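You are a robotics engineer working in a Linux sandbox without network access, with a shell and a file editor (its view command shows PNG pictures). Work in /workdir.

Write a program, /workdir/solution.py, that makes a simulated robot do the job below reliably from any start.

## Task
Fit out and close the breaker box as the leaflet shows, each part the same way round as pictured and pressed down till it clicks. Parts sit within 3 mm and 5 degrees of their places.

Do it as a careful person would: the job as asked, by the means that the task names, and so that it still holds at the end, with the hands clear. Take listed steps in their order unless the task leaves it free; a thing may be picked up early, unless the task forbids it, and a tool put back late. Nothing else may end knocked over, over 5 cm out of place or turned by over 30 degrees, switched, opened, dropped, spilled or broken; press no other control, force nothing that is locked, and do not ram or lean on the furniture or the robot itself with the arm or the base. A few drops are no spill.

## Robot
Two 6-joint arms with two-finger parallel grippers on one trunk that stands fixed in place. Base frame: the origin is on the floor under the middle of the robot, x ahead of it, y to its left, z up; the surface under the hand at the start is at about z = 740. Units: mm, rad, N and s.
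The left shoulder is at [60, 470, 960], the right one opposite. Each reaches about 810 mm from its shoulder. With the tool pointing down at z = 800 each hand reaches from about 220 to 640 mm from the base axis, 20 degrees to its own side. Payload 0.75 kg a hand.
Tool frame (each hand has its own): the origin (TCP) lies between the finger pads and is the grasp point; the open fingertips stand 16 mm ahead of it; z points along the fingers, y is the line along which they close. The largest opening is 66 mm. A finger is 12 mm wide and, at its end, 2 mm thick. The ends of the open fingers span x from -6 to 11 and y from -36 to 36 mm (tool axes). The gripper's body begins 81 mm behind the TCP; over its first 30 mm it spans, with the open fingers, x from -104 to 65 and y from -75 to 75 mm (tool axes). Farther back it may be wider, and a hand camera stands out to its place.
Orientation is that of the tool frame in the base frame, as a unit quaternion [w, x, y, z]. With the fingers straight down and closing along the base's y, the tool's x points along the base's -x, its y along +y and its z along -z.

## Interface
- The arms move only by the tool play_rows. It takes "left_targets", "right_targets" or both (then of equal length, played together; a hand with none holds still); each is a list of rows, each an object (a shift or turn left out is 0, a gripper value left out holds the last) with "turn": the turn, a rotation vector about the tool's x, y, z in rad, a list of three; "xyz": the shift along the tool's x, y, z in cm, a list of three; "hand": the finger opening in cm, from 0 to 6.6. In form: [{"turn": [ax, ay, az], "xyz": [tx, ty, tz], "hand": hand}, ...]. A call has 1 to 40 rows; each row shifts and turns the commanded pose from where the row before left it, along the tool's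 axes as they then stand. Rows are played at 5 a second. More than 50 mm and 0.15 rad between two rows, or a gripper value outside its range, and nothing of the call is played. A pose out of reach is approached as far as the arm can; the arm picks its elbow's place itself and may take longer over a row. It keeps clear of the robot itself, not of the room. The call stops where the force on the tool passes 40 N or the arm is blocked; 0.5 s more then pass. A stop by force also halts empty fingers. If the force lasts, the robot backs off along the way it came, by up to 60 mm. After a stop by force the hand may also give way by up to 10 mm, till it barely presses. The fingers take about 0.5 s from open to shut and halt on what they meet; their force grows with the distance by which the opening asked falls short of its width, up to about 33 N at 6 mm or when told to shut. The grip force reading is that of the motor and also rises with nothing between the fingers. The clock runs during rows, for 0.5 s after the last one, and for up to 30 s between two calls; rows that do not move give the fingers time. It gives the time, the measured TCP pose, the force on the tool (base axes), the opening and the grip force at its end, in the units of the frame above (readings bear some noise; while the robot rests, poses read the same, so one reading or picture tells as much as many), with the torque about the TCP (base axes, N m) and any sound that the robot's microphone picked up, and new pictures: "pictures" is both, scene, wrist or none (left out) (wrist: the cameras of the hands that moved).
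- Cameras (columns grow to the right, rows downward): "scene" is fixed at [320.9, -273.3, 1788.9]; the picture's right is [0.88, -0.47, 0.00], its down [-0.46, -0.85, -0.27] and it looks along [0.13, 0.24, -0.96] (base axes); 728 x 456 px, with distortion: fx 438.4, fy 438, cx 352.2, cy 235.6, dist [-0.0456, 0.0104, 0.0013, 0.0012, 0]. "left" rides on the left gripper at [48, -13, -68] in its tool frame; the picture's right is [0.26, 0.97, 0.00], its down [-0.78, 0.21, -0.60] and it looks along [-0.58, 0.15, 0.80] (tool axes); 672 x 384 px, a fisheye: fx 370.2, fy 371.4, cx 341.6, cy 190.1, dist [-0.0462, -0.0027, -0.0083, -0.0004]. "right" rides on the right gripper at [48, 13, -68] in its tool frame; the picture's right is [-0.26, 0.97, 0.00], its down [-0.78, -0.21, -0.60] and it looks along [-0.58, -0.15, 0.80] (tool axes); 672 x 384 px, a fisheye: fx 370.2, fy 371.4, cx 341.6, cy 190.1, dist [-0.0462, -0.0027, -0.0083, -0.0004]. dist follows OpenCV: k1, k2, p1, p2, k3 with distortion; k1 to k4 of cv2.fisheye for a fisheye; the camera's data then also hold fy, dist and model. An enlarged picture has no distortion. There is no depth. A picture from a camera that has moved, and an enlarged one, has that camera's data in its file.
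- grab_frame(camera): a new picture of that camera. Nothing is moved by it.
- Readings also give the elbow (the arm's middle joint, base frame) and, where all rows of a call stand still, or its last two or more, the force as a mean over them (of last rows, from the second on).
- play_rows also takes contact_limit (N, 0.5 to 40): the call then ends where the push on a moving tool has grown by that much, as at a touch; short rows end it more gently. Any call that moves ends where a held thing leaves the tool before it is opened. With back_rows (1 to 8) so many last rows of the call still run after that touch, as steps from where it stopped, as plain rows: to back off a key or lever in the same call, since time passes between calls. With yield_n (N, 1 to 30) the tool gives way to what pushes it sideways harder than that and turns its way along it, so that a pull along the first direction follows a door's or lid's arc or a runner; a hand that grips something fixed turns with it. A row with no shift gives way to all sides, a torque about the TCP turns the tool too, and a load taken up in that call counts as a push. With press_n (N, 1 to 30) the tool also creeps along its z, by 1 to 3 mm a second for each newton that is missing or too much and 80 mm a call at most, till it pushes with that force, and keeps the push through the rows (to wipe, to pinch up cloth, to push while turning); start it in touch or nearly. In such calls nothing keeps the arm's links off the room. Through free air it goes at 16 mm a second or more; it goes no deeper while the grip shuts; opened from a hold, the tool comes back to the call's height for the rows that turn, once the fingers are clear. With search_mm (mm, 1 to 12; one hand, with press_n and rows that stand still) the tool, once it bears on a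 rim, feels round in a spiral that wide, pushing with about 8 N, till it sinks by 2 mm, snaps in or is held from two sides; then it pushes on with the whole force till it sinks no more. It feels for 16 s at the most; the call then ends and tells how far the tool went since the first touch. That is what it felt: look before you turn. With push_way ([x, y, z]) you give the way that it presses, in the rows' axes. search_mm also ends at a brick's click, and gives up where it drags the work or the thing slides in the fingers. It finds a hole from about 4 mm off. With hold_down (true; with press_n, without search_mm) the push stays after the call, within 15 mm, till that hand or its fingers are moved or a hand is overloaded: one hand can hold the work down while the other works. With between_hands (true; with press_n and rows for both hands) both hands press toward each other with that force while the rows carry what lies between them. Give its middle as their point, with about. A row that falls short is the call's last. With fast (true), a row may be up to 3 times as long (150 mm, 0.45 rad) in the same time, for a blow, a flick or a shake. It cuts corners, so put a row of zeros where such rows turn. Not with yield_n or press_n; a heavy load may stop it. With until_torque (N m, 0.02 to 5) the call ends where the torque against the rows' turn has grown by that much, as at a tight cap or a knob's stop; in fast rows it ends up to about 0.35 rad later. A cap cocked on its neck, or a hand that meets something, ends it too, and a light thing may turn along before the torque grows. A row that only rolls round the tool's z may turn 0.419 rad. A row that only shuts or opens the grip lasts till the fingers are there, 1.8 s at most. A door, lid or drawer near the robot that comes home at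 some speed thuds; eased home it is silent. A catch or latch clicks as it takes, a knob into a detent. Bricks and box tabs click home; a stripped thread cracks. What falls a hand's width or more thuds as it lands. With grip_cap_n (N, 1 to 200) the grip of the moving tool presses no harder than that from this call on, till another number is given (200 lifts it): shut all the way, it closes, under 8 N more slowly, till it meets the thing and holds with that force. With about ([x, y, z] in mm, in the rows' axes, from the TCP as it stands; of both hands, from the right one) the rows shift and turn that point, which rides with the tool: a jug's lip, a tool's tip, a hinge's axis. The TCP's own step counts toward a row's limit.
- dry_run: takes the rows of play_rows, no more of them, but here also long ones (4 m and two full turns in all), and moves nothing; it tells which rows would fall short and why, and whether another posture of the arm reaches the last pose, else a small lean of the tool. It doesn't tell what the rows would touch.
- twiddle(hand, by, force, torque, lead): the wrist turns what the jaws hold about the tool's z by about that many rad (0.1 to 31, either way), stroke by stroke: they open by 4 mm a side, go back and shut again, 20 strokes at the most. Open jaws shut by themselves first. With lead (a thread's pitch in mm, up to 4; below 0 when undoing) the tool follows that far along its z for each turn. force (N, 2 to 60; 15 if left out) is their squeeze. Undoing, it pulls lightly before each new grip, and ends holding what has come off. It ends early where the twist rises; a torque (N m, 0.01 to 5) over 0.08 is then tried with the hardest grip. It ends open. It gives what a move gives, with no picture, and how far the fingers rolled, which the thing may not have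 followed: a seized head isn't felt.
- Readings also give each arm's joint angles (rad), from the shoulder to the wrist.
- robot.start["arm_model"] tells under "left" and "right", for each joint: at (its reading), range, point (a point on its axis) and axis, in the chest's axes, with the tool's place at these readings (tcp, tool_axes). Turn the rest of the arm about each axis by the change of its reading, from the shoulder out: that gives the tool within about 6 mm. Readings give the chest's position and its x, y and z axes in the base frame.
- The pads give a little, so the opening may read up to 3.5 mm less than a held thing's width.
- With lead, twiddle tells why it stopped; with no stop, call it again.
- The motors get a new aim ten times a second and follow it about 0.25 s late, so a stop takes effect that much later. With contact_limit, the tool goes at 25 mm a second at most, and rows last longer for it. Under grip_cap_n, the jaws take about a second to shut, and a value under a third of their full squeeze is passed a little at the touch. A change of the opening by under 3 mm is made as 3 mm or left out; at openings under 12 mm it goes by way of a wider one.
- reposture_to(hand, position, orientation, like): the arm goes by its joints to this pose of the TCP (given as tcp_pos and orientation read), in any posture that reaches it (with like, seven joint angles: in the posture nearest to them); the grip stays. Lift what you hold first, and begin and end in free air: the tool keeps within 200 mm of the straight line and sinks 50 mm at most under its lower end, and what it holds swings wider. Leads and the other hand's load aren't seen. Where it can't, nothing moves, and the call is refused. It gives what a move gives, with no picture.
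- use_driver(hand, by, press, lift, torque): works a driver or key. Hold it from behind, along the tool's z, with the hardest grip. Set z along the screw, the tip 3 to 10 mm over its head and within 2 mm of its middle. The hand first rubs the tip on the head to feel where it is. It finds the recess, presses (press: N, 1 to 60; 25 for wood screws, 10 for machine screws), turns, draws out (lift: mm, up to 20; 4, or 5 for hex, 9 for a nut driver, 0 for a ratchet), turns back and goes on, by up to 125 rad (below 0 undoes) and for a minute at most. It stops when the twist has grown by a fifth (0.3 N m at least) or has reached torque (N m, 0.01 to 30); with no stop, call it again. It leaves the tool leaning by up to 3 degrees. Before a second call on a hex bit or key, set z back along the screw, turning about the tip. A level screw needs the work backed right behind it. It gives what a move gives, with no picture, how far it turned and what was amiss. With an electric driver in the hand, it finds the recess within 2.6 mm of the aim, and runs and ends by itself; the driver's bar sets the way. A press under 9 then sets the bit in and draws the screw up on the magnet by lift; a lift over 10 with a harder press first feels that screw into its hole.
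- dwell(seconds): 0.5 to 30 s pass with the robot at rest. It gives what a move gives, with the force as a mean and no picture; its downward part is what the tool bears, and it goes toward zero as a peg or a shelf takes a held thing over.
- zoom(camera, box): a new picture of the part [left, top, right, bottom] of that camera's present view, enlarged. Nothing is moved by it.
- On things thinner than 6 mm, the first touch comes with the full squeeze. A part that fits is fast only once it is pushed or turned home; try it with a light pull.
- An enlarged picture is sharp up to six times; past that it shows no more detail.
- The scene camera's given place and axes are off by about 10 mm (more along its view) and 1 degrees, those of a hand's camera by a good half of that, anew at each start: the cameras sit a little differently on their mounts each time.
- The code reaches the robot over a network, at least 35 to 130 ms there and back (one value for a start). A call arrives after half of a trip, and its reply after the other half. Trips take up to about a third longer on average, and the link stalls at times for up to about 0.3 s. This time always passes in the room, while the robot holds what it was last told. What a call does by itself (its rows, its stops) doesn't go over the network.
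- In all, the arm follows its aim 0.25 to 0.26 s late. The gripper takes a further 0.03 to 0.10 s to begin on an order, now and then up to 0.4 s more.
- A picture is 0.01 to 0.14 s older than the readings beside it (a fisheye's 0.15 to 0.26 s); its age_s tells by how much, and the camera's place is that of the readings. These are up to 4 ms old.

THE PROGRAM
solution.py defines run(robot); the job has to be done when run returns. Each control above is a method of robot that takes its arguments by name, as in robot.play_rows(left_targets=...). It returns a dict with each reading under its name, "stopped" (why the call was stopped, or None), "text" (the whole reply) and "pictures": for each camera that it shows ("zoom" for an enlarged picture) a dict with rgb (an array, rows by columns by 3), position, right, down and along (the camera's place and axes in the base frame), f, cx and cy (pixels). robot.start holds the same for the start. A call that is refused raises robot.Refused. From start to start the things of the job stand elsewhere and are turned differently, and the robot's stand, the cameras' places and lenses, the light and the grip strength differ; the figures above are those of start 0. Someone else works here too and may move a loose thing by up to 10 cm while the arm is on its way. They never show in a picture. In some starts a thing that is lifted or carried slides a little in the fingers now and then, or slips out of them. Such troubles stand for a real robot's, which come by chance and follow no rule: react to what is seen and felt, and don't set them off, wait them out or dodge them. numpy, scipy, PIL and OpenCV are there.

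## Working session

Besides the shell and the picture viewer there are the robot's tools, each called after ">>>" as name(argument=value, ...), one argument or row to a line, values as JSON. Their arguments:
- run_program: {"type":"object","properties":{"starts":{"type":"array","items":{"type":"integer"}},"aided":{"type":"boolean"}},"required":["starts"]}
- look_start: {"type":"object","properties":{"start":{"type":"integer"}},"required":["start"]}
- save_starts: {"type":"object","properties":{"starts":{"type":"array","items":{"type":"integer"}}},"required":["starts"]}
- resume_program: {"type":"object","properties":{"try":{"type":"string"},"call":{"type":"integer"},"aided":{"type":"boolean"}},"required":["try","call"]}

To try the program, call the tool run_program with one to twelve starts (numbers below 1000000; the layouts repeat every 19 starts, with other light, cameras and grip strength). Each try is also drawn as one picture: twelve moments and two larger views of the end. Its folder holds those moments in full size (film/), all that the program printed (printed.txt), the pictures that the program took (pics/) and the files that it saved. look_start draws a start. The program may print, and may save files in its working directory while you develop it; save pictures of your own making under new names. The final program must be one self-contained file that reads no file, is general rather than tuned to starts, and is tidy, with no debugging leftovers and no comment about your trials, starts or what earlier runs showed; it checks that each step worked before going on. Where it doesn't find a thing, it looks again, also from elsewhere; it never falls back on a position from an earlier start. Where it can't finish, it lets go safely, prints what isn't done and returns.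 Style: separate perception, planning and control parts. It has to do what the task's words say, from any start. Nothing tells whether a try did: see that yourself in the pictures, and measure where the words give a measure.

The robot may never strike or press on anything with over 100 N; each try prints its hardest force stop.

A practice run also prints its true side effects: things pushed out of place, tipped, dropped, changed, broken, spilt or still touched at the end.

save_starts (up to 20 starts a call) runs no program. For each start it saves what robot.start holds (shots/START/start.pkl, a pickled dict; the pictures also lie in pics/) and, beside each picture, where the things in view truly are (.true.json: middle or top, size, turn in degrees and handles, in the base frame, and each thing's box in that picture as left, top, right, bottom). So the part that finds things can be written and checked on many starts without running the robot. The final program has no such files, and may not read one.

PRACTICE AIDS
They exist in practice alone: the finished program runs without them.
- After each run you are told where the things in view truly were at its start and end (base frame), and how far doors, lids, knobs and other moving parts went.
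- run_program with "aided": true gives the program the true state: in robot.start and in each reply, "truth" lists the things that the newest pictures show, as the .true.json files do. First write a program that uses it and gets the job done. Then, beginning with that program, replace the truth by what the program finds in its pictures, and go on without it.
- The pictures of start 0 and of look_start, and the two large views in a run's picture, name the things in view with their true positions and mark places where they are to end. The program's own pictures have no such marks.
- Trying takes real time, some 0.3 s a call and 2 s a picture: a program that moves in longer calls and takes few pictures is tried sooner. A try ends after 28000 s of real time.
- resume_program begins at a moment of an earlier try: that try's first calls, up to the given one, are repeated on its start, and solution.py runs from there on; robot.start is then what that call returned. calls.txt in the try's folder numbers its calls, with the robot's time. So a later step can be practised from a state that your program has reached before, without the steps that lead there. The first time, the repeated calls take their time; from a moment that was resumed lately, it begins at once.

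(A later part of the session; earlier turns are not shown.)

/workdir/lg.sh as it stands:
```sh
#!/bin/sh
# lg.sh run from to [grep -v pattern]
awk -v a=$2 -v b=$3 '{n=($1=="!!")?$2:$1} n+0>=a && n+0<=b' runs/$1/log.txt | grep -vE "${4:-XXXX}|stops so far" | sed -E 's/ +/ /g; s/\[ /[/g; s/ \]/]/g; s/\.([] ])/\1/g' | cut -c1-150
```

>>> run_program(
  starts=[253,254,255,256,257,258,259,260,261,262,266],
  aided=true,
)

```text
start 253: the program ran to its end; ended at 1406 s after 970 calls; force stops 0; side effects: none; picture: runs/056_start253/film.png
truly, at the start (base frame, mm): neutral bar middle [380.0, -135.0, 763.0], turned -90.0 degrees; earth bar middle [380.0, -230.0, 763.0], turned -90.0 degrees; cable entry middle [318.0, -115.0, 757.0], turned -90.0 degrees; cable entry middle [318.0, -180.0, 757.0], turned -90.0 degrees; red-lever main switch middle [515.0, 415.0, 783.0], turned -90.0 degrees; blue-lever safety switch middle [578.0, 324.0, 766.0], turned -8.0 degrees; orange-lever breaker middle [375.0, 350.0, 783.0], turned -90.0 degrees; black-lever breaker middle [375.0, 450.0, 783.0], turned -90.0 degrees; black-lever breaker middle [375.0, 300.0, 783.0], turned -90.0 degrees; green-lever breaker middle [375.0, 400.0, 783.0], turned -90.0 degrees; green-lever breaker middle [375.0, 250.0, 783.0], turned -90.0 degrees; comb busbar middle [328.0, 70.0, 763.0], turned -90.0 degrees; front cover middle [510.0, -210.0, 778.0], turned -90.0 degrees; blanking plate middle [318.0, -255.0, 754.0], turned -90.0 degrees; blanking plate middle [306.0, -337.0, 754.0], turned -123.0 degrees; breaker box board middle [440.0, 70.0, 748.0], turned -90.0 degrees
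truly, at the end (base frame, mm): neutral bar middle [553.0, 119.0, 766.0], turned -89.0 degrees; earth bar middle [553.0, 23.0, 766.0], turned -89.0 degrees; cable entry middle [418.0, 131.0, 763.0], turned -90.0 degrees; cable entry middle [418.0, 11.0, 763.0], turned -90.0 degrees; red-lever main switch middle [495.0, 152.0, 790.0], turned -90.0 degrees; blue-lever safety switch middle [495.0, 116.0, 790.0], turned -90.0 degrees; orange-lever breaker middle [495.0, 89.0, 790.0], turned -90.0 degrees; black-lever breaker middle [495.0, 53.0, 790.0], turned -90.0 degrees; black-lever breaker middle [495.0, 71.0, 789.0], turned -90.0 degrees; green-lever breaker middle [495.0, 17.0, 790.0], turned -90.0 degrees; green-lever breaker middle [495.0, 35.0, 790.0], turned -90.0 degrees; comb busbar middle [459.0, 62.0, 799.0], turned -90.0 degrees; front cover middle [495.0, 71.0, 802.0], turned -90.0 degrees; blanking plate middle [495.0, -1.0, 820.0], turned 90.0 degrees; blanking plate middle [495.0, -19.0, 820.0], turned 90.0 degrees; brown carton left bottom flap middle [333.0, -825.0, 748.0], turned to 0.0 degrees (shut 90.0, open 0.0)
truly, parts that move: brown carton left bottom flap turns from 90 (shut) to 0 (open) degrees: 0 at the start, 0 to 0 on the way, 0 at the end
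The breaker box is fitted out and closed.

start 254: the program ran to its end; ended at 1697 s after 1165 calls; force stops 0; side effects: none; picture: runs/056_start254/film.png
truly, at the start (base frame, mm): neutral bar middle [380.0, -285.0, 763.0], turned -90.0 degrees; earth bar middle [380.0, -380.0, 763.0], turned -90.0 degrees; cable entry middle [318.0, -265.0, 757.0], turned -90.0 degrees; cable entry middle [318.0, -330.0, 757.0], turned -90.0 degrees; red-lever main switch middle [542.0, 244.0, 786.0], turned -32.0 degrees; blue-lever safety switch middle [583.0, 130.0, 766.0], turned 35.0 degrees; orange-lever breaker middle [375.0, 200.0, 783.0], turned -90.0 degrees; black-lever breaker middle [375.0, 300.0, 783.0], turned -90.0 degrees; black-lever breaker middle [375.0, 150.0, 783.0], turned -90.0 degrees; green-lever breaker middle [375.0, 250.0, 783.0], turned -90.0 degrees; green-lever breaker middle [375.0, 100.0, 783.0], turned -90.0 degrees; comb busbar middle [329.0, -80.0, 763.0], turned -90.0 degrees; front cover middle [510.0, -360.0, 778.0], turned -90.0 degrees; blanking plate middle [318.0, -405.0, 754.0], turned -90.0 degrees; blanking plate middle [342.0, -496.0, 752.0], turned -61.0 degrees; breaker box board middle [440.0, -80.0, 748.0], turned -90.0 degrees
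truly, at the end (base frame, mm): neutral bar middle [552.0, -32.0, 766.0], turned -90.0 degrees; earth bar middle [552.0, -128.0, 766.0], turned 90.0 degrees; cable entry middle [418.0, -21.0, 763.0], turned 90.0 degrees; cable entry middle [418.0, -141.0, 763.0], turned -90.0 degrees; red-lever main switch middle [494.0, 1.0, 790.0], turned -90.0 degrees; blue-lever safety switch middle [494.0, -35.0, 790.0], turned -90.0 degrees; orange-lever breaker middle [494.0, -62.0, 790.0], turned -90.0 degrees; black-lever breaker middle [494.0, -98.0, 790.0], turned -90.0 degrees; black-lever breaker middle [494.0, -80.0, 790.0], turned -91.0 degrees; green-lever breaker middle [494.0, -134.0, 790.0], turned -90.0 degrees; green-lever breaker middle [494.0, -116.0, 790.0], turned -90.0 degrees; comb busbar middle [459.0, -89.0, 799.0], turned -90.0 degrees; front cover middle [494.0, -80.0, 802.0], turned -90.0 degrees; blanking plate middle [494.0, -152.0, 820.0], turned 90.0 degrees; blanking plate middle [494.0, -170.0, 820.0], turned 90.0 degrees; red tape gun middle [454.0, -781.0, 769.0], turned 10.0 degrees
Setback: the right arm was stopped: stopped in row 5 (right hand): the held thing left the tool; the commanded pose is now the measured one
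The breaker box is fitted out and closed.

start 255: the program ran to its end; ended at 2442 s after 1675 calls; force stops 0; side effects: none; picture: runs/056_start255/film.png
truly, at the start (base frame, mm): neutral bar middle [480.0, -135.0, 763.0], turned -90.0 degrees; earth bar middle [480.0, -230.0, 763.0], turned -90.0 degrees; cable entry middle [393.0, -86.0, 755.0], turned 0.0 degrees; cable entry middle [364.0, -27.0, 750.0], turned -66.0 degrees; red-lever main switch middle [686.0, 355.0, 766.0], turned -38.0 degrees; blue-lever safety switch middle [709.0, 270.0, 764.0], turned 0.0 degrees; orange-lever breaker middle [475.0, 350.0, 783.0], turned -90.0 degrees; black-lever breaker middle [475.0, 450.0, 783.0], turned -90.0 degrees; black-lever breaker middle [475.0, 300.0, 783.0], turned -90.0 degrees; green-lever breaker middle [475.0, 400.0, 783.0], turned -90.0 degrees; green-lever breaker middle [475.0, 250.0, 783.0], turned -90.0 degrees; comb busbar middle [428.0, 70.0, 763.0], turned -90.0 degrees; front cover middle [610.0, -210.0, 778.0], turned -90.0 degrees; blanking plate middle [418.0, -255.0, 754.0], turned -90.0 degrees; blanking plate middle [400.0, -361.0, 749.0], turned 91.0 degrees; breaker box board middle [540.0, 70.0, 748.0], turned -90.0 degrees
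truly, at the end (base frame, mm): neutral bar middle [654.0, 117.0, 766.0], turned -90.0 degrees; earth bar middle [654.0, 21.0, 766.0], turned -89.0 degrees; cable entry middle [520.0, 129.0, 763.0], turned 90.0 degrees; cable entry middle [520.0, 9.0, 763.0], turned 89.0 degrees; red-lever main switch middle [596.0, 150.0, 789.0], turned -90.0 degrees; blue-lever safety switch middle [596.0, 114.0, 789.0], turned -89.0 degrees; orange-lever breaker middle [596.0, 87.0, 789.0], turned -90.0 degrees; black-lever breaker middle [596.0, 69.0, 790.0], turned -90.0 degrees; black-lever breaker middle [596.0, 51.0, 790.0], turned -90.0 degrees; green-lever breaker middle [596.0, 15.0, 790.0], turned -89.0 degrees; green-lever breaker middle [596.0, 33.0, 790.0], turned -90.0 degrees; comb busbar middle [561.0, 60.0, 799.0], turned -90.0 degrees; front cover middle [596.0, 69.0, 802.0], turned -90.0 degrees; blanking plate middle [596.0, -3.0, 820.0], turned 90.0 degrees; blanking plate middle [596.0, -21.0, 820.0], turned -91.0 degrees; brown carton left bottom flap middle [433.0, -825.0, 748.0], turned to 0.0 degrees (shut 90.0, open 0.0)
truly, parts that move: brown carton left bottom flap turns from 90 (shut) to 0 (open) degrees: 0 at the start, 0 to 0 on the way, 0 at the end
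Setback: the fingers were held up
Setback: the left arm was stopped: stopped in row 5 (left hand): the held thing left the tool; the commanded pose is now the measured one
Setback: the left arm was stopped: stopped in row 5 (left hand): the held thing left the tool; the commanded pose is now the measured one
The breaker box is fitted out and closed.

start 256: the program ran to its end; ended at 2971 s after 1943 calls; force stops 2, the hardest at 42 N; side effects: none; picture: runs/056_start256/film.png
truly, at the start (base frame, mm): neutral bar middle [466.0, -137.0, 754.0], turned -16.0 degrees; earth bar middle [480.0, -280.0, 763.0], turned -90.0 degrees; cable entry middle [367.0, -78.0, 747.0], turned 84.0 degrees; cable entry middle [410.0, -253.0, 755.0], turned 151.0 degrees; red-lever main switch middle [689.0, 369.0, 766.0], turned -9.0 degrees; blue-lever safety switch middle [683.0, 236.0, 766.0], turned -12.0 degrees; orange-lever breaker middle [475.0, 300.0, 783.0], turned -90.0 degrees; black-lever breaker middle [475.0, 400.0, 783.0], turned -90.0 degrees; black-lever breaker middle [475.0, 250.0, 783.0], turned -90.0 degrees; green-lever breaker middle [475.0, 350.0, 783.0], turned -90.0 degrees; green-lever breaker middle [475.0, 200.0, 783.0], turned -90.0 degrees; comb busbar middle [428.0, 20.0, 763.0], turned -90.0 degrees; front cover middle [668.0, -272.0, 778.0], turned -95.0 degrees; blanking plate middle [418.0, -305.0, 754.0], turned -90.0 degrees; blanking plate middle [407.0, -401.0, 751.0], turned -147.0 degrees; breaker box board middle [540.0, 20.0, 748.0], turned -90.0 degrees
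truly, at the end (base frame, mm): neutral bar middle [654.0, 67.0, 766.0], turned -90.0 degrees; earth bar middle [654.0, -29.0, 766.0], turned -90.0 degrees; cable entry middle [520.0, -41.0, 763.0], turned -90.0 degrees; cable entry middle [520.0, 79.0, 763.0], turned 90.0 degrees; red-lever main switch middle [596.0, 100.0, 790.0], turned -90.0 degrees; blue-lever safety switch middle [596.0, 64.0, 790.0], turned -90.0 degrees; orange-lever breaker middle [596.0, 37.0, 790.0], turned -91.0 degrees; black-lever breaker middle [596.0, 1.0, 790.0], turned -91.0 degrees; black-lever breaker middle [596.0, 19.0, 790.0], turned -91.0 degrees; green-lever breaker middle [596.0, -35.0, 790.0], turned -91.0 degrees; green-lever breaker middle [596.0, -17.0, 789.0], turned -91.0 degrees; comb busbar middle [561.0, 10.0, 799.0], turned -90.0 degrees; front cover middle [596.0, 19.0, 802.0], turned -90.0 degrees; blanking plate middle [596.0, -53.0, 820.0], turned 90.0 degrees; blanking plate middle [596.0, -71.0, 820.0], turned 90.0 degrees; brown carton left bottom flap middle [433.0, -875.0, 748.0], turned to 0.0 degrees (shut 90.0, open 0.0)
truly, parts that move: brown carton left bottom flap turns from 90 (shut) to 0 (open) degrees: 0 at the start, 0 to 0 on the way, 0 at the end
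Setback: there is no hold on the busbar
Setback: there is no hold on the busbar
Setback: there is no hold on the busbar
Setback: the left arm was stopped: stopped in row 6 (left hand): the held thing left the tool; the commanded pose is now the measured one
Setback: the left arm was stopped: stopped in row 1 (left hand): the held thing left the tool; the commanded pose is now the measured one
Setback: the right arm was stopped: stopped in row 6 (right hand): the held thing left the tool; the commanded pose is now the measured one
Setback: the right arm was stopped: stopped in row 6 (right hand): the held thing left the tool; the commanded pose is now the measured one
Setback: the right arm was stopped: stopped in row 9 (right hand): the held thing left the tool; the commanded pose is now the measured one
Setback: the green breaker does not go home
Setback: the left arm was stopped: stopped in row 6 (left hand): the held thing left the tool; the commanded pose is now the measured one
The breaker box is fitted out and closed.

start 257: the program ran to its end; ended at 1705 s after 1216 calls; force stops 1, the hardest at 40 N; side effects: none; picture: runs/056_start257/film.png
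truly, at the start (base frame, mm): neutral bar middle [430.0, -185.0, 763.0], turned -90.0 degrees; earth bar middle [430.0, -280.0, 763.0], turned -90.0 degrees; cable entry middle [368.0, -165.0, 757.0], turned -90.0 degrees; cable entry middle [368.0, -230.0, 757.0], turned -90.0 degrees; red-lever main switch middle [627.0, 381.0, 766.0], turned 55.0 degrees; blue-lever safety switch middle [571.0, 207.0, 786.0], turned 21.0 degrees; orange-lever breaker middle [425.0, 300.0, 783.0], turned -90.0 degrees; black-lever breaker middle [425.0, 400.0, 783.0], turned -90.0 degrees; black-lever breaker middle [425.0, 250.0, 783.0], turned -90.0 degrees; green-lever breaker middle [425.0, 350.0, 783.0], turned -90.0 degrees; green-lever breaker middle [425.0, 200.0, 783.0], turned -90.0 degrees; comb busbar middle [379.0, 20.0, 763.0], turned -90.0 degrees; front cover middle [560.0, -260.0, 778.0], turned -90.0 degrees; blanking plate middle [368.0, -305.0, 754.0], turned -90.0 degrees; blanking plate middle [348.0, -384.0, 754.0], turned -105.0 degrees; breaker box board middle [490.0, 20.0, 748.0], turned -90.0 degrees
truly, at the end (base frame, mm): neutral bar middle [604.0, 67.0, 766.0], turned -89.0 degrees; earth bar middle [604.0, -29.0, 766.0], turned -90.0 degrees; cable entry middle [470.0, -41.0, 763.0], turned -89.0 degrees; cable entry middle [470.0, 79.0, 763.0], turned -89.0 degrees; red-lever main switch middle [546.0, 100.0, 790.0], turned -90.0 degrees; blue-lever safety switch middle [546.0, 64.0, 790.0], turned -90.0 degrees; orange-lever breaker middle [546.0, 37.0, 790.0], turned -90.0 degrees; black-lever breaker middle [546.0, 1.0, 790.0], turned -90.0 degrees; black-lever breaker middle [546.0, 19.0, 790.0], turned -90.0 degrees; green-lever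 breaker middle [546.0, -17.0, 790.0], turned -90.0 degrees; green-lever breaker middle [546.0, -35.0, 790.0], turned -90.0 degrees; comb busbar middle [511.0, 10.0, 799.0], turned -90.0 degrees; front cover middle [546.0, 19.0, 802.0], turned -90.0 degrees; blanking plate middle [546.0, -71.0, 820.0], turned 90.0 degrees; blanking plate middle [546.0, -53.0, 820.0], turned 90.0 degrees; brown carton left bottom flap middle [383.0, -875.0, 748.0], turned to 0.0 degrees (shut 90.0, open 0.0)
truly, parts that move: brown carton left bottom flap turns from 90 (shut) to 0 (open) degrees: 0 at the start, 0 to 0 on the way, 0 at the end
Setback: there is no hold on the busbar
Setback: there is no hold on the busbar
Setback: there is no hold on the busbar
Setback: there is no hold on the busbar
Setback: there is no hold on the busbar
Setback: there is no hold on the busbar
Setback: there is no hold on the busbar
Setback: there is no hold on the busbar
Setback: there is no hold on the busbar
Setback: the right arm was stopped: stopped in row 5 (right hand): the held thing left the tool; the commanded pose is now the measured one
The breaker box is fitted out and closed.

start 258: the program ran to its end; ended at 2715 s after 1719 calls; force stops 1, the hardest at 40 N; side effects: none; picture: runs/056_start258/film.png
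truly, at the start (base frame, mm): neutral bar middle [480.0, -185.0, 763.0], turned -90.0 degrees; earth bar middle [472.0, -238.0, 754.0], turned -177.0 degrees; cable entry middle [401.0, -36.0, 755.0], turned -86.0 degrees; cable entry middle [409.0, -153.0, 755.0], turned 166.0 degrees; red-lever main switch middle [615.0, 365.0, 783.0], turned -90.0 degrees; blue-lever safety switch middle [701.0, 363.0, 766.0], turned -6.0 degrees; orange-lever breaker middle [475.0, 300.0, 783.0], turned -90.0 degrees; black-lever breaker middle [475.0, 400.0, 783.0], turned -90.0 degrees; black-lever breaker middle [475.0, 250.0, 783.0], turned -90.0 degrees; green-lever breaker middle [475.0, 350.0, 783.0], turned -90.0 degrees; green-lever breaker middle [475.0, 200.0, 783.0], turned -90.0 degrees; comb busbar middle [428.0, 20.0, 763.0], turned -90.0 degrees; front cover middle [610.0, -260.0, 778.0], turned -90.0 degrees; blanking plate middle [418.0, -305.0, 754.0], turned -90.0 degrees; blanking plate middle [440.0, -372.0, 754.0], turned -9.0 degrees; breaker box board middle [540.0, 20.0, 748.0], turned -90.0 degrees
truly, at the end (base frame, mm): neutral bar middle [654.0, 67.0, 766.0], turned -90.0 degrees; earth bar middle [653.0, -29.0, 766.0], turned 90.0 degrees; cable entry middle [519.0, 79.0, 763.0], turned -91.0 degrees; cable entry middle [519.0, -41.0, 763.0], turned 90.0 degrees; red-lever main switch middle [596.0, 100.0, 790.0], turned -90.0 degrees; blue-lever safety switch middle [596.0, 64.0, 790.0], turned -90.0 degrees; orange-lever breaker middle [596.0, 37.0, 790.0], turned -91.0 degrees; black-lever breaker middle [596.0, 19.0, 790.0], turned -90.0 degrees; black-lever breaker middle [596.0, 1.0, 790.0], turned -91.0 degrees; green-lever breaker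 middle [595.0, -35.0, 790.0], turned -90.0 degrees; green-lever breaker middle [596.0, -17.0, 790.0], turned -90.0 degrees; comb busbar middle [560.0, 10.0, 799.0], turned -90.0 degrees; front cover middle [596.0, 19.0, 802.0], turned -90.0 degrees; blanking plate middle [595.0, -71.0, 820.0], turned 90.0 degrees; blanking plate middle [595.0, -53.0, 820.0], turned -90.0 degrees; brown carton left bottom flap middle [433.0, -875.0, 748.0], turned to 0.0 degrees (shut 90.0, open 0.0)
truly, parts that move: brown carton left bottom flap turns from 90 (shut) to 0 (open) degrees: 0 at the start, 0 to 0 on the way, 0 at the end
Setback: the cable entry does not go home
The breaker box is fitted out and closed.

start 259: the program ran to its end; ended at 2574 s after 1670 calls; force stops 0; side effects: none; picture: runs/056_start259/film.png
truly, at the start (base frame, mm): neutral bar middle [480.0, -235.0, 763.0], turned -90.0 degrees; earth bar middle [480.0, -330.0, 763.0], turned -90.0 degrees; cable entry middle [475.0, -77.0, 755.0], turned -164.0 degrees; cable entry middle [366.0, -152.0, 747.0], turned 88.0 degrees; red-lever main switch middle [698.0, 287.0, 766.0], turned 0.0 degrees; blue-lever safety switch middle [701.0, 198.0, 766.0], turned 0.0 degrees; orange-lever breaker middle [475.0, 250.0, 783.0], turned -90.0 degrees; black-lever breaker middle [475.0, 350.0, 783.0], turned -90.0 degrees; black-lever breaker middle [475.0, 200.0, 783.0], turned -90.0 degrees; green-lever breaker middle [475.0, 300.0, 783.0], turned -90.0 degrees; green-lever breaker middle [475.0, 150.0, 783.0], turned -90.0 degrees; comb busbar middle [429.0, -30.0, 763.0], turned -90.0 degrees; front cover middle [610.0, -310.0, 778.0], turned -90.0 degrees; blanking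 plate middle [418.0, -355.0, 754.0], turned -90.0 degrees; blanking plate middle [395.0, -453.0, 751.0], turned -6.0 degrees; breaker box board middle [540.0, -30.0, 748.0], turned -90.0 degrees
truly, at the end (base frame, mm): neutral bar middle [655.0, 20.0, 766.0], turned -90.0 degrees; earth bar middle [655.0, -76.0, 766.0], turned -90.0 degrees; cable entry middle [520.0, -88.0, 763.0], turned -91.0 degrees; cable entry middle [520.0, 32.0, 763.0], turned 90.0 degrees; red-lever main switch middle [597.0, 53.0, 790.0], turned -90.0 degrees; blue-lever safety switch middle [597.0, 17.0, 789.0], turned -90.0 degrees; orange-lever breaker middle [597.0, -10.0, 790.0], turned -91.0 degrees; black-lever breaker middle [597.0, -46.0, 790.0], turned -91.0 degrees; black-lever breaker middle [597.0, -28.0, 790.0], turned -91.0 degrees; green-lever breaker middle [597.0, -82.0, 790.0], turned -90.0 degrees; green-lever breaker middle [597.0, -64.0, 790.0], turned -90.0 degrees; comb busbar middle [561.0, -37.0, 799.0], turned -90.0 degrees; front cover middle [597.0, -28.0, 802.0], turned -90.0 degrees; blanking plate middle [597.0, -100.0, 820.0], turned 90.0 degrees; blanking plate middle [597.0, -118.0, 820.0], turned -89.0 degrees; brown carton left bottom flap middle [433.0, -925.0, 748.0], turned to 0.0 degrees (shut 90.0, open 0.0)
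truly, parts that move: brown carton left bottom flap turns from 90 (shut) to 0 (open) degrees: 0 at the start, 0 to 0 on the way, 0 at the end
Setback: the main switch had to be pushed free
Setback: the left arm was stopped: stopped in row 5 (left hand): the held thing left the tool; the commanded pose is now the measured one
The breaker box is fitted out and closed.

start 260: the program ran to its end; ended at 1993 s after 1328 calls; force stops 1, the hardest at 40 N; side effects: none; picture: runs/056_start260/film.png
truly, at the start (base frame, mm): neutral bar middle [430.0, -135.0, 763.0], turned -90.0 degrees; earth bar middle [427.0, -201.0, 754.0], turned -173.0 degrees; cable entry middle [368.0, -115.0, 757.0], turned -90.0 degrees; cable entry middle [310.0, -255.0, 747.0], turned 110.0 degrees; red-lever main switch middle [663.0, 376.0, 764.0], turned 0.0 degrees; blue-lever safety switch middle [676.0, 190.0, 762.0], turned 6.0 degrees; orange-lever breaker middle [425.0, 350.0, 783.0], turned -90.0 degrees; black-lever breaker middle [425.0, 450.0, 783.0], turned -90.0 degrees; black-lever breaker middle [425.0, 300.0, 783.0], turned -90.0 degrees; green-lever breaker middle [425.0, 400.0, 783.0], turned -90.0 degrees; green-lever breaker middle [425.0, 250.0, 783.0], turned -90.0 degrees; comb busbar middle [322.0, -129.0, 747.0], turned -89.0 degrees; front cover middle [560.0, -210.0, 778.0], turned -90.0 degrees; blanking plate middle [368.0, -255.0, 754.0], turned -90.0 degrees; blanking plate middle [368.0, -305.0, 754.0], turned -90.0 degrees; breaker box board middle [490.0, 70.0, 748.0], turned -90.0 degrees
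truly, at the end (base frame, mm): neutral bar middle [604.0, 117.0, 766.0], turned -90.0 degrees; earth bar middle [604.0, 21.0, 766.0], turned 89.0 degrees; cable entry middle [470.0, 129.0, 763.0], turned -90.0 degrees; cable entry middle [470.0, 9.0, 763.0], turned 90.0 degrees; red-lever main switch middle [546.0, 150.0, 790.0], turned -90.0 degrees; blue-lever safety switch middle [546.0, 114.0, 790.0], turned -90.0 degrees; orange-lever breaker middle [546.0, 87.0, 790.0], turned -90.0 degrees; black-lever breaker middle [546.0, 51.0, 790.0], turned -90.0 degrees; black-lever breaker middle [546.0, 69.0, 789.0], turned -90.0 degrees; green-lever breaker middle [546.0, 33.0, 790.0], turned -90.0 degrees; green-lever breaker middle [546.0, 15.0, 790.0], turned -90.0 degrees; comb busbar middle [511.0, 60.0, 799.0], turned -90.0 degrees; front cover middle [546.0, 69.0, 802.0], turned -90.0 degrees; blanking plate middle [546.0, -3.0, 820.0], turned 90.0 degrees; blanking plate middle [546.0, -21.0, 820.0], turned 91.0 degrees; brown carton left bottom flap middle [383.0, -825.0, 748.0], turned to 0.0 degrees (shut 90.0, open 0.0)
truly, parts that move: brown carton left bottom flap turns from 90 (shut) to 0 (open) degrees: 0 at the start, 0 to 0 on the way, 0 at the end
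The breaker box is fitted out and closed.

start 261: the program ran to its end; ended at 185 s after 220 calls; force stops 0; side effects: none; picture: runs/056_start261/film.png
truly, at the start (base frame, mm): neutral bar middle [380.0, -235.0, 763.0], turned -90.0 degrees; earth bar middle [328.0, -182.0, 754.0], turned -9.0 degrees; cable entry middle [282.0, -81.0, 755.0], turned -51.0 degrees; cable entry middle [318.0, -280.0, 757.0], turned -90.0 degrees; red-lever main switch middle [578.0, 316.0, 766.0], turned 21.0 degrees; blue-lever safety switch middle [588.0, 162.0, 766.0], turned 7.0 degrees; orange-lever breaker middle [375.0, 250.0, 783.0], turned -90.0 degrees; black-lever breaker middle [375.0, 350.0, 783.0], turned -90.0 degrees; black-lever breaker middle [375.0, 200.0, 783.0], turned -90.0 degrees; green-lever breaker middle [375.0, 300.0, 783.0], turned -90.0 degrees; green-lever breaker middle [375.0, 150.0, 783.0], turned -90.0 degrees; comb busbar middle [328.0, -30.0, 763.0], turned -90.0 degrees; front cover middle [510.0, -310.0, 778.0], turned -90.0 degrees; blanking plate middle [318.0, -355.0, 754.0], turned -90.0 degrees; blanking plate middle [343.0, -425.0, 754.0], turned 134.0 degrees; breaker box board middle [440.0, -30.0, 748.0], turned -90.0 degrees
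truly, at the end (base frame, mm): neutral bar middle [380.0, -235.0, 763.0], turned -90.0 degrees; earth bar middle [328.0, -182.0, 754.0], turned -9.0 degrees; cable entry middle [282.0, -81.0, 755.0], turned -51.0 degrees; cable entry middle [318.0, -280.0, 757.0], turned -90.0 degrees; red-lever main switch middle [578.0, 316.0, 766.0], turned 21.0 degrees; blue-lever safety switch middle [588.0, 162.0, 766.0], turned 7.0 degrees; orange-lever breaker middle [375.0, 250.0, 783.0], turned -90.0 degrees; black-lever breaker middle [375.0, 350.0, 783.0], turned -90.0 degrees; black-lever breaker middle [375.0, 200.0, 783.0], turned -90.0 degrees; green-lever breaker middle [375.0, 300.0, 783.0], turned -90.0 degrees; green-lever breaker middle [375.0, 150.0, 783.0], turned -90.0 degrees; comb busbar middle [328.0, -30.0, 763.0], turned -90.0 degrees; front cover middle [510.0, -310.0, 778.0], turned -90.0 degrees; blanking plate middle [318.0, -355.0, 754.0], turned -90.0 degrees; blanking plate middle [343.0, -425.0, 754.0], turned 134.0 degrees; red tape gun middle [454.0, -731.0, 769.0], turned 10.0 degrees
Setback: there is no hold on the busbar
Setback: there is no hold on the busbar
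Setback: there is no hold on the busbar
Setback: there is no hold on the busbar
Setback: there is no hold on the busbar
Setback: there is no hold on the busbar
Setback: there is no hold on the busbar
Setback: there is no hold on the busbar
Setback: there is no hold on the busbar
Setback: there is no hold on the busbar
Setback: there is no hold on the busbar
Setback: there is no hold on the busbar
Giving up: too many setbacks.
Not done: fitting the cable entry, fitting the cable entry, fitting the neutral bar, fitting the earth bar, fitting the main switch, fitting the safety switch, fitting the orange breaker, fitting the black breaker, fitting the black breaker, fitting the green breaker, fitting the green breaker, fitting the busbar, fitting the cover, fitting the blanking plate, fitting the blanking plate

start 262: the program ran to its end; ended at 2120 s after 1466 calls; force stops 1, the hardest at 40 N; side effects: none; picture: runs/056_start262/film.png
truly, at the start (base frame, mm): neutral bar middle [430.0, -185.0, 763.0], turned -90.0 degrees; earth bar middle [394.0, -244.0, 754.0], turned 7.0 degrees; cable entry middle [368.0, -165.0, 757.0], turned -90.0 degrees; cable entry middle [319.0, -247.0, 752.0], turned 39.0 degrees; red-lever main switch middle [658.0, 354.0, 764.0], turned 0.0 degrees; blue-lever safety switch middle [565.0, 235.0, 783.0], turned -90.0 degrees; orange-lever breaker middle [425.0, 300.0, 783.0], turned -90.0 degrees; black-lever breaker middle [425.0, 400.0, 783.0], turned -90.0 degrees; black-lever breaker middle [425.0, 250.0, 783.0], turned -90.0 degrees; green-lever breaker middle [425.0, 350.0, 783.0], turned -90.0 degrees; green-lever breaker middle [425.0, 200.0, 783.0], turned -90.0 degrees; comb busbar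 middle [378.0, 20.0, 763.0], turned -90.0 degrees; front cover middle [560.0, -260.0, 778.0], turned -90.0 degrees; blanking plate middle [368.0, -305.0, 754.0], turned -90.0 degrees; blanking plate middle [319.0, -402.0, 746.0], turned 8.0 degrees; breaker box board middle [490.0, 20.0, 748.0], turned -90.0 degrees
truly, at the end (base frame, mm): neutral bar middle [604.0, 67.0, 766.0], turned -89.0 degrees; earth bar middle [604.0, -29.0, 766.0], turned 90.0 degrees; cable entry middle [470.0, 79.0, 763.0], turned -90.0 degrees; cable entry middle [470.0, -41.0, 763.0], turned 90.0 degrees; red-lever main switch middle [546.0, 100.0, 790.0], turned -90.0 degrees; blue-lever safety switch middle [546.0, 64.0, 789.0], turned -90.0 degrees; orange-lever breaker middle [546.0, 37.0, 790.0], turned -91.0 degrees; black-lever breaker middle [546.0, 1.0, 790.0], turned -90.0 degrees; black-lever breaker middle [546.0, 19.0, 790.0], turned -90.0 degrees; green-lever breaker middle [546.0, -35.0, 790.0], turned -90.0 degrees; green-lever breaker middle [546.0, -17.0, 790.0], turned -90.0 degrees; comb busbar middle [511.0, 10.0, 799.0], turned -90.0 degrees; front cover middle [546.0, 19.0, 802.0], turned -90.0 degrees; blanking plate middle [546.0, -71.0, 820.0], turned 90.0 degrees; blanking plate middle [546.0, -53.0, 820.0], turned -90.0 degrees; brown carton left bottom flap middle [383.0, -875.0, 748.0], turned to 0.0 degrees (shut 90.0, open 0.0)
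truly, parts that move: brown carton left bottom flap turns from 90 (shut) to 0 (open) degrees: 0 at the start, 0 to 0 on the way, 0 at the end
The breaker box is fitted out and closed.

start 266: the program ran to its end; ended at 2175 s after 1456 calls; force stops 0; side effects: none; picture: runs/056_start266/film.png
truly, at the start (base frame, mm): neutral bar middle [430.0, -235.0, 763.0], turned -90.0 degrees; earth bar middle [430.0, -330.0, 763.0], turned -90.0 degrees; cable entry middle [353.0, -189.0, 755.0], turned -87.0 degrees; cable entry middle [368.0, -280.0, 757.0], turned -90.0 degrees; red-lever main switch middle [662.0, 293.0, 764.0], turned 0.0 degrees; blue-lever safety switch middle [642.0, 190.0, 766.0], turned 5.0 degrees; orange-lever breaker middle [425.0, 250.0, 783.0], turned -90.0 degrees; black-lever breaker middle [425.0, 350.0, 783.0], turned -90.0 degrees; black-lever breaker middle [425.0, 200.0, 783.0], turned -90.0 degrees; green-lever breaker middle [425.0, 300.0, 783.0], turned -90.0 degrees; green-lever breaker middle [425.0, 150.0, 783.0], turned -90.0 degrees; comb busbar middle [389.0, -89.0, 755.0], turned 6.0 degrees; front cover middle [560.0, -310.0, 778.0], turned -90.0 degrees; blanking plate middle [434.0, -187.0, 754.0], turned 91.0 degrees; blanking plate middle [368.0, -405.0, 754.0], turned -90.0 degrees; breaker box board middle [490.0, -30.0, 748.0], turned -90.0 degrees
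truly, at the end (base frame, mm): neutral bar middle [604.0, 19.0, 766.0], turned -90.0 degrees; earth bar middle [604.0, -77.0, 766.0], turned 90.0 degrees; cable entry middle [470.0, -89.0, 763.0], turned 91.0 degrees; cable entry middle [470.0, 31.0, 763.0], turned -90.0 degrees; red-lever main switch middle [546.0, 52.0, 789.0], turned -90.0 degrees; blue-lever safety switch middle [546.0, 16.0, 790.0], turned -90.0 degrees; orange-lever breaker middle [546.0, -11.0, 790.0], turned -90.0 degrees; black-lever breaker middle [546.0, -47.0, 790.0], turned -91.0 degrees; black-lever breaker middle [546.0, -29.0, 790.0], turned -90.0 degrees; green-lever breaker middle [546.0, -83.0, 790.0], turned -90.0 degrees; green-lever breaker middle [546.0, -65.0, 790.0], turned -91.0 degrees; comb busbar middle [511.0, -38.0, 799.0], turned -90.0 degrees; front cover middle [546.0, -29.0, 802.0], turned -90.0 degrees; blanking plate middle [546.0, -119.0, 820.0], turned 90.0 degrees; blanking plate middle [546.0, -101.0, 820.0], turned 90.0 degrees; brown carton left bottom flap middle [383.0, -925.0, 748.0], turned to 0.0 degrees (shut 90.0, open 0.0)
truly, parts that move: brown carton left bottom flap turns from 90 (shut) to 0 (open) degrees: 0 at the start, 0 to 0 on the way, 0 at the end
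Setback: the cable entry is not where it was
The breaker box is fitted out and closed.
```

```bash
cd /workdir && for d in runs/056_*; do echo $d; grep -E "HOOK|CRASH|SETBACK|way round.* -[0-9.]+$" $d/log.txt | sed -E 's/ +/ /g; s/HOOK //; s/<busbar \[[^]]*\]//; s/ err.*//; s/xup //; s/margin /m/' | cut -c1-70 | tr '\n' ';'; echo; done
```

```text
runs/056_start253
took 0.02 m0.32  t1/0;put 1.00;found 0.93 m0.17  t69/65;took 0.93 m0.74  t69/65;put 1.00;found 0.93 m0.16  t68/65;took 0.94 m0.41  t70/65;put 1.00;found 0.93 m0.16  t69/65;took 0.89 m0.70  t63/66;put 1.00;250 way round -0.16 0 -0.14;found 0.90 m0.14  t64/65;
runs/056_start254
took 0.02 m0.22  t1/1;put 1.00;149 way round -0.19 0 -0.17;found 0.92 m0.17  t67/65;took 0.93 m0.79  t69/66;put 1.00;192 way round -0.15 0 -0.13;found 0.93 m0.13  t69/65;took 0.92 m0.84  t66/65;put -1.00;found -1.00 m0.07  t88/90;311 SETBACK the right arm was stopped: stopped in row 5 (right hand): ;took -0.98 m0.44  t101/107;put 1.00;431 way round -0.27 0 -0.25;found 0.93 m0.25  t68/65;
runs/056_start255
took 0.04 m0.17  t2/0;put -1.00;found -1.00 m0.10  t89/90;took -1.00 m0.52  t91/90;put 1.00;273 way round -0.13 0 -0.11;found 0.93 m0.11  t69/65;took 0.92 m0.51  t67/65;put 1.00;found 0.93 m0.19  t69/65;took 0.93 m0.47  t68/66;put -1.00;found -1.00 m0.05  t91/90;1008 SETBACK the fingers were held up ;1040 SETBACK the left arm was stopped: stopped in row 5 (left hand): t;1070 SETBACK the left arm was stopped: stopped in row 5 (left hand): t;
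runs/056_start256
took -0.00 m0.11  t0/0;put -1.00;found -1.00 m0.03  t89/90;took -1.00 m0.27  t89/90;put -1.00;found -1.00 m0.05  t91/90;took -1.00 m0.55  t91/90;put -1.00;found -1.00 m0.14  t90/90;193 SETBACK there is no hold on the busbar ;202 SETBACK there is no hold on the busbar ;211 SETBACK there is no hold on the busbar ;took -1.00 m0.21  t87/91;put -1.00;found -1.00 m0.09  t90/90;797 SETBACK the left arm was stopped: stopped in row 6 (left hand): th;918 SETBACK the left arm was stopped: stopped in row 1 (left hand): th;976 SETBACK the right arm was stopped: stopped in row 6 (right hand): ;1305 SETBACK the right arm was stopped: stopped in row 6 (right hand):;1338 SETBACK the right arm was stopped: stopped in row 9 (right hand):;1578 SETBACK the green breaker does not go home ;1648 SETBACK the left arm was stopped: stopped in row 6 (left hand): t;
runs/056_start257
took -0.01 m0.17  t0/0;put -1.00;found -1.00 m0.07  t91/90;146 SETBACK there is no hold on the busbar ;155 SETBACK there is no hold on the busbar ;164 SETBACK there is no hold on the busbar ;173 SETBACK there is no hold on the busbar ;took -1.00 m0.24  t89/90;put -1.00;found -1.00 m0.10  t86/90;245 SETBACK there is no hold on the busbar ;254 SETBACK there is no hold on the busbar ;took -1.00 m0.69  t88/90;put -1.00;found -1.00 m0.12  t88/90;311 SETBACK there is no hold on the busbar ;320 SETBACK there is no hold on the busbar ;329 SETBACK there is no hold on the busbar ;took -1.00 m0.56  t91/90;put -1.00;found -1.00 m0.05  t91/90;1043 SETBACK the right arm was stopped: stopped in row 5 (right hand):;
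runs/056_start258
took 0.03 m0.23  t2/1;put 1.00;157 way round -0.13 0 -0.11;found 0.93 m0.11  t69/65;took 0.92 m0.49  t67/65;put -1.00;found -1.00 m0.04  t90/90;took -1.00 m0.60  t90/90;put 1.00;387 way round -0.14 0 -0.12;found 0.94 m0.12  t70/65;took 0.92 m0.64  t67/66;put 1.00;428 way round -0.10 0 -0.08;found 0.95 m0.08  t71/65;645 SETBACK the cable entry does not go home ;
runs/056_start259
took 0.02 m0.07  t1/1;put 1.00;found 0.99 m0.08  t96/99;took 0.98 m0.33  t99/100;put 1.00;209 way round -0.10 0 -0.08;found 0.92 m0.08  t67/65;took 0.92 m0.61  t68/65;put 1.00;252 way round -0.13 0 -0.11;found 0.92 m0.11  t67/65;took 0.92 m0.43  t66/65;put 1.00;294 way round -0.18 0 -0.16;found 0.93 m0.16  t68/65;745 SETBACK the main switch had to be pushed free ;780 SETBACK the left arm was stopped: stopped in row 5 (left hand): th;
runs/056_start260
took 1.00 m0.49  t92/93;put -1.00;found -1.00 m0.08  t90/90;took -1.00 m0.31  t89/90;put -1.00;found -1.00 m0.07  t92/90;took -1.00 m0.37  t90/91;put 1.00;326 way round -0.11 0 -0.09;found 0.93 m0.09  t68/65;took 0.91 m0.65  t66/66;put 1.00;found 0.95 m0.23  t71/65;
runs/056_start261
70 SETBACK there is no hold on the busbar ;85 SETBACK there is no hold on the busbar ;94 SETBACK there is no hold on the busbar ;103 SETBACK there is no hold on the busbar ;134 SETBACK there is no hold on the busbar ;143 SETBACK there is no hold on the busbar ;152 SETBACK there is no hold on the busbar ;161 SETBACK there is no hold on the busbar ;192 SETBACK there is no hold on the busbar ;201 SETBACK there is no hold on the busbar ;210 SETBACK there is no hold on the busbar ;219 SETBACK there is no hold on the busbar ;
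runs/056_start262
took 0.01 m0.14  t1/0;put -1.00;found -1.00 m0.12  t88/90;took -1.00 m0.45  t88/90;put 1.00;274 way round -0.21 0 -0.19;found 0.93 m0.19  t69/65;took 0.90 m0.51  t64/66;put 1.00;325 way round -0.20 0 -0.18;found 0.91 m0.18  t66/65;took 0.94 m0.84  t70/65;put -1.00;found -1.00 m0.08  t89/90;
runs/056_start266
took 1.00 m0.53  t91/91;put 1.00;109 way round -0.13 0 -0.11;found 0.95 m0.11  t72/65;took 0.93 m1.04  t68/65;put -1.00;took -0.98 m0.20  t101/106;put -1.00;found -1.00 m0.07  t92/90;took -1.00 m0.42  t93/91;put 1.00;388 way round -0.12 0 -0.10;found 0.92 m0.10  t68/65;395 SETBACK the cable entry is not where it was ;
```

```bash
cd /workdir && cp -r src bak/src056 && ls && ls -d */ && ./lg.sh 056_start261 1 100 | cut -c1-220 | tail -70
```

```text
armfit.py
armfit0.py
armfit1.py
ba.py
ba2.py
bak
base0.py
dev.py
ed.py
exp0.py
fake.py
fitfric.py
jl.py
lg.sh
lib.py
mk.sh
mkdev.sh
mkexp.sh
mkfinal.py
mont.py
old
pic.sh
pics
rp.py
runs
shots
solution.py
src
start0
t1.py
t10.py
t2.py
t3.py
t4.py
t7.py
t8.py
t9.py
tmp
util.py
bak/
old/
pics/
runs/
shots/
src/
start0/
tmp/
10 board 0.18 0.20 0.25 0.28 0.46
18 board? 0.41 0.41 [-0 -0 -0] 0.00
19 base? 0.48 0.44 [-0.2 -0 -0] <base [55 -0 19] t0> v19
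20 fit [0.8] [1] [0.9] [1] 0.62
21 fit [0.9] [0.9] [1] [0.9] 0.54
22 fit [0.9] [0.9] [1] [0.9] 0.53
23 fit [1] [0.9] [0.9] [0.9] 0.49
24 fit [1] [0.9] [0.9] [0.9] 0.51
25 fit [1] [0.9] [0.9] [0.9] 0.50
26 fit [1] [0.1] [1] [0.9] 0.54
27 fit [1] [0.1] [0.9] [0.8] 0.46
28 fit [1] [0.9] [0.9] [0.9] 0.39
29 fit [1] [1] [1] [0.9] 0.57
30 fit [1] [1] [1] [0.9] 0.58
31 fit [1] [1] [0.9] [0.9] 0.50
32 fit [1] [1] [1] [1] 0.56
33 fit [1] [0.8] [0.8] [1] 0.42
34 fit [1] [1] [1] [1] 0.60
35 fit [1] [1] [1] [0] 0.18
36 fit [1] [1] [1] [0] 0.11
37 fit [1] [1] [1] [0] 0.12
38 fit [1] [0.9] [0.9] [1] 0.48
39 fit [1] [0.9] [0.9] [1] 0.46
40 fit [1] [1] [1] [1] 0.59
41 fit [1] [1] [1] [1] 0.55
41 survey v41 <cover [70 -280 30] t0/0 err [-0.1 -0.2 -0] dy-0> <main sw [138 347 18] t90/90 err [-0.2 0.6 -0.2]> <safety [148 191 18] t90/90 err [-0.
45 fingers left 0.39 2 [3.7 3.6 0.1]
45 glance left 0.50 1024 [4.9 -3.5 -11.1] base [55.2 -0.1 0] [0 -0 0.1]
48 fingers left 0.47 1 [3.7 3.6 0.1]
48 glance left 0.51 992 [-0.6 -1.6 -0.3] base [55.3 0.3 -0] [0 0 0]
51 fingers left 0.42 1 [3.9 3.6 -0]
51 glance left 0.53 1146 [-0.2 -1.9 -0.3] base [55.1 0 -0] [-0 0 0.1]
54 glance left 0.50 464 [-0.9 -0.2 -0.4] base [55.2 -0.2 -0] [-0 0 0.1]
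57 travel left [-0.2 0.5 1.1] reach 372.87
61 fingers right 0.41 2 [7 4.4 -7.4]
61 glance right 0.48 901 [-2.4 -7.7 -9.7] base [55.3 0.1 -0] [-0 0 0]
64 fingers right 0.50 1 [6.7 4.5 -7.5]
64 glance right 0.48 1083 [2.5 -2.3 -0.8] base [55.2 -0.1 -0.1] [-0 0.1 -0.1]
67 fingers right 0.49 1 [6.2 4.7 -7.6]
67 glance right 0.51 1185 [-0.7 0.7 -0.2] base [55.1 0.1 -0.1] [0 0.2 -0.1]
70 glance right 0.56 243 [-0.5 -0.4 -0.4] base [55.2 0.1 -0] [0 0.2 -0.1]
70 station costs [0 0 4 1 1 1 1 1 1 1 1 1 1 1 1] [0 0 2 1 0 1 1 1 1 1 1 1 1 1 1] [0 0 1 1 0 1 1 1 1 1 1 1 1 1 1] [0 0 1 0 0 1 1 1 1 1 1 1 1 1 1] [1 2 
70 SETBACK there is no hold on the busbar 
76 travel right [-0 0.1 2.4] reach 372.27
84 board? 0.49 0.49 [-0 -0 0] -0.00
85 base? 0.48 0.45 [-0.4 -0.2 0] <base [55 -0 19] t0> v85
85 survey v85 <cover [70 -280 30] t0/0 err [-0.1 -0.2 -0] dy-0> <main sw [138 347 18] t90/90 err [-0.2 0.6 -0.2]> <safety [148 191 18] t90/90 err [-0.
85 SETBACK there is no hold on the busbar 
93 board? 0.49 0.49 [-0 0 0] -0.00
94 base? 0.48 0.45 [-0.4 -0.1 -0] <base [55 -0 19] t0> v94
94 survey v94 <cover [70 -280 30] t0/0 err [-0.1 -0.2 -0] dy-0> <main sw [138 347 18] t90/90 err [-0.2 0.6 -0.2]> <safety [148 191 18] t90/90 err [-0.
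94 SETBACK there is no hold on the busbar 
```

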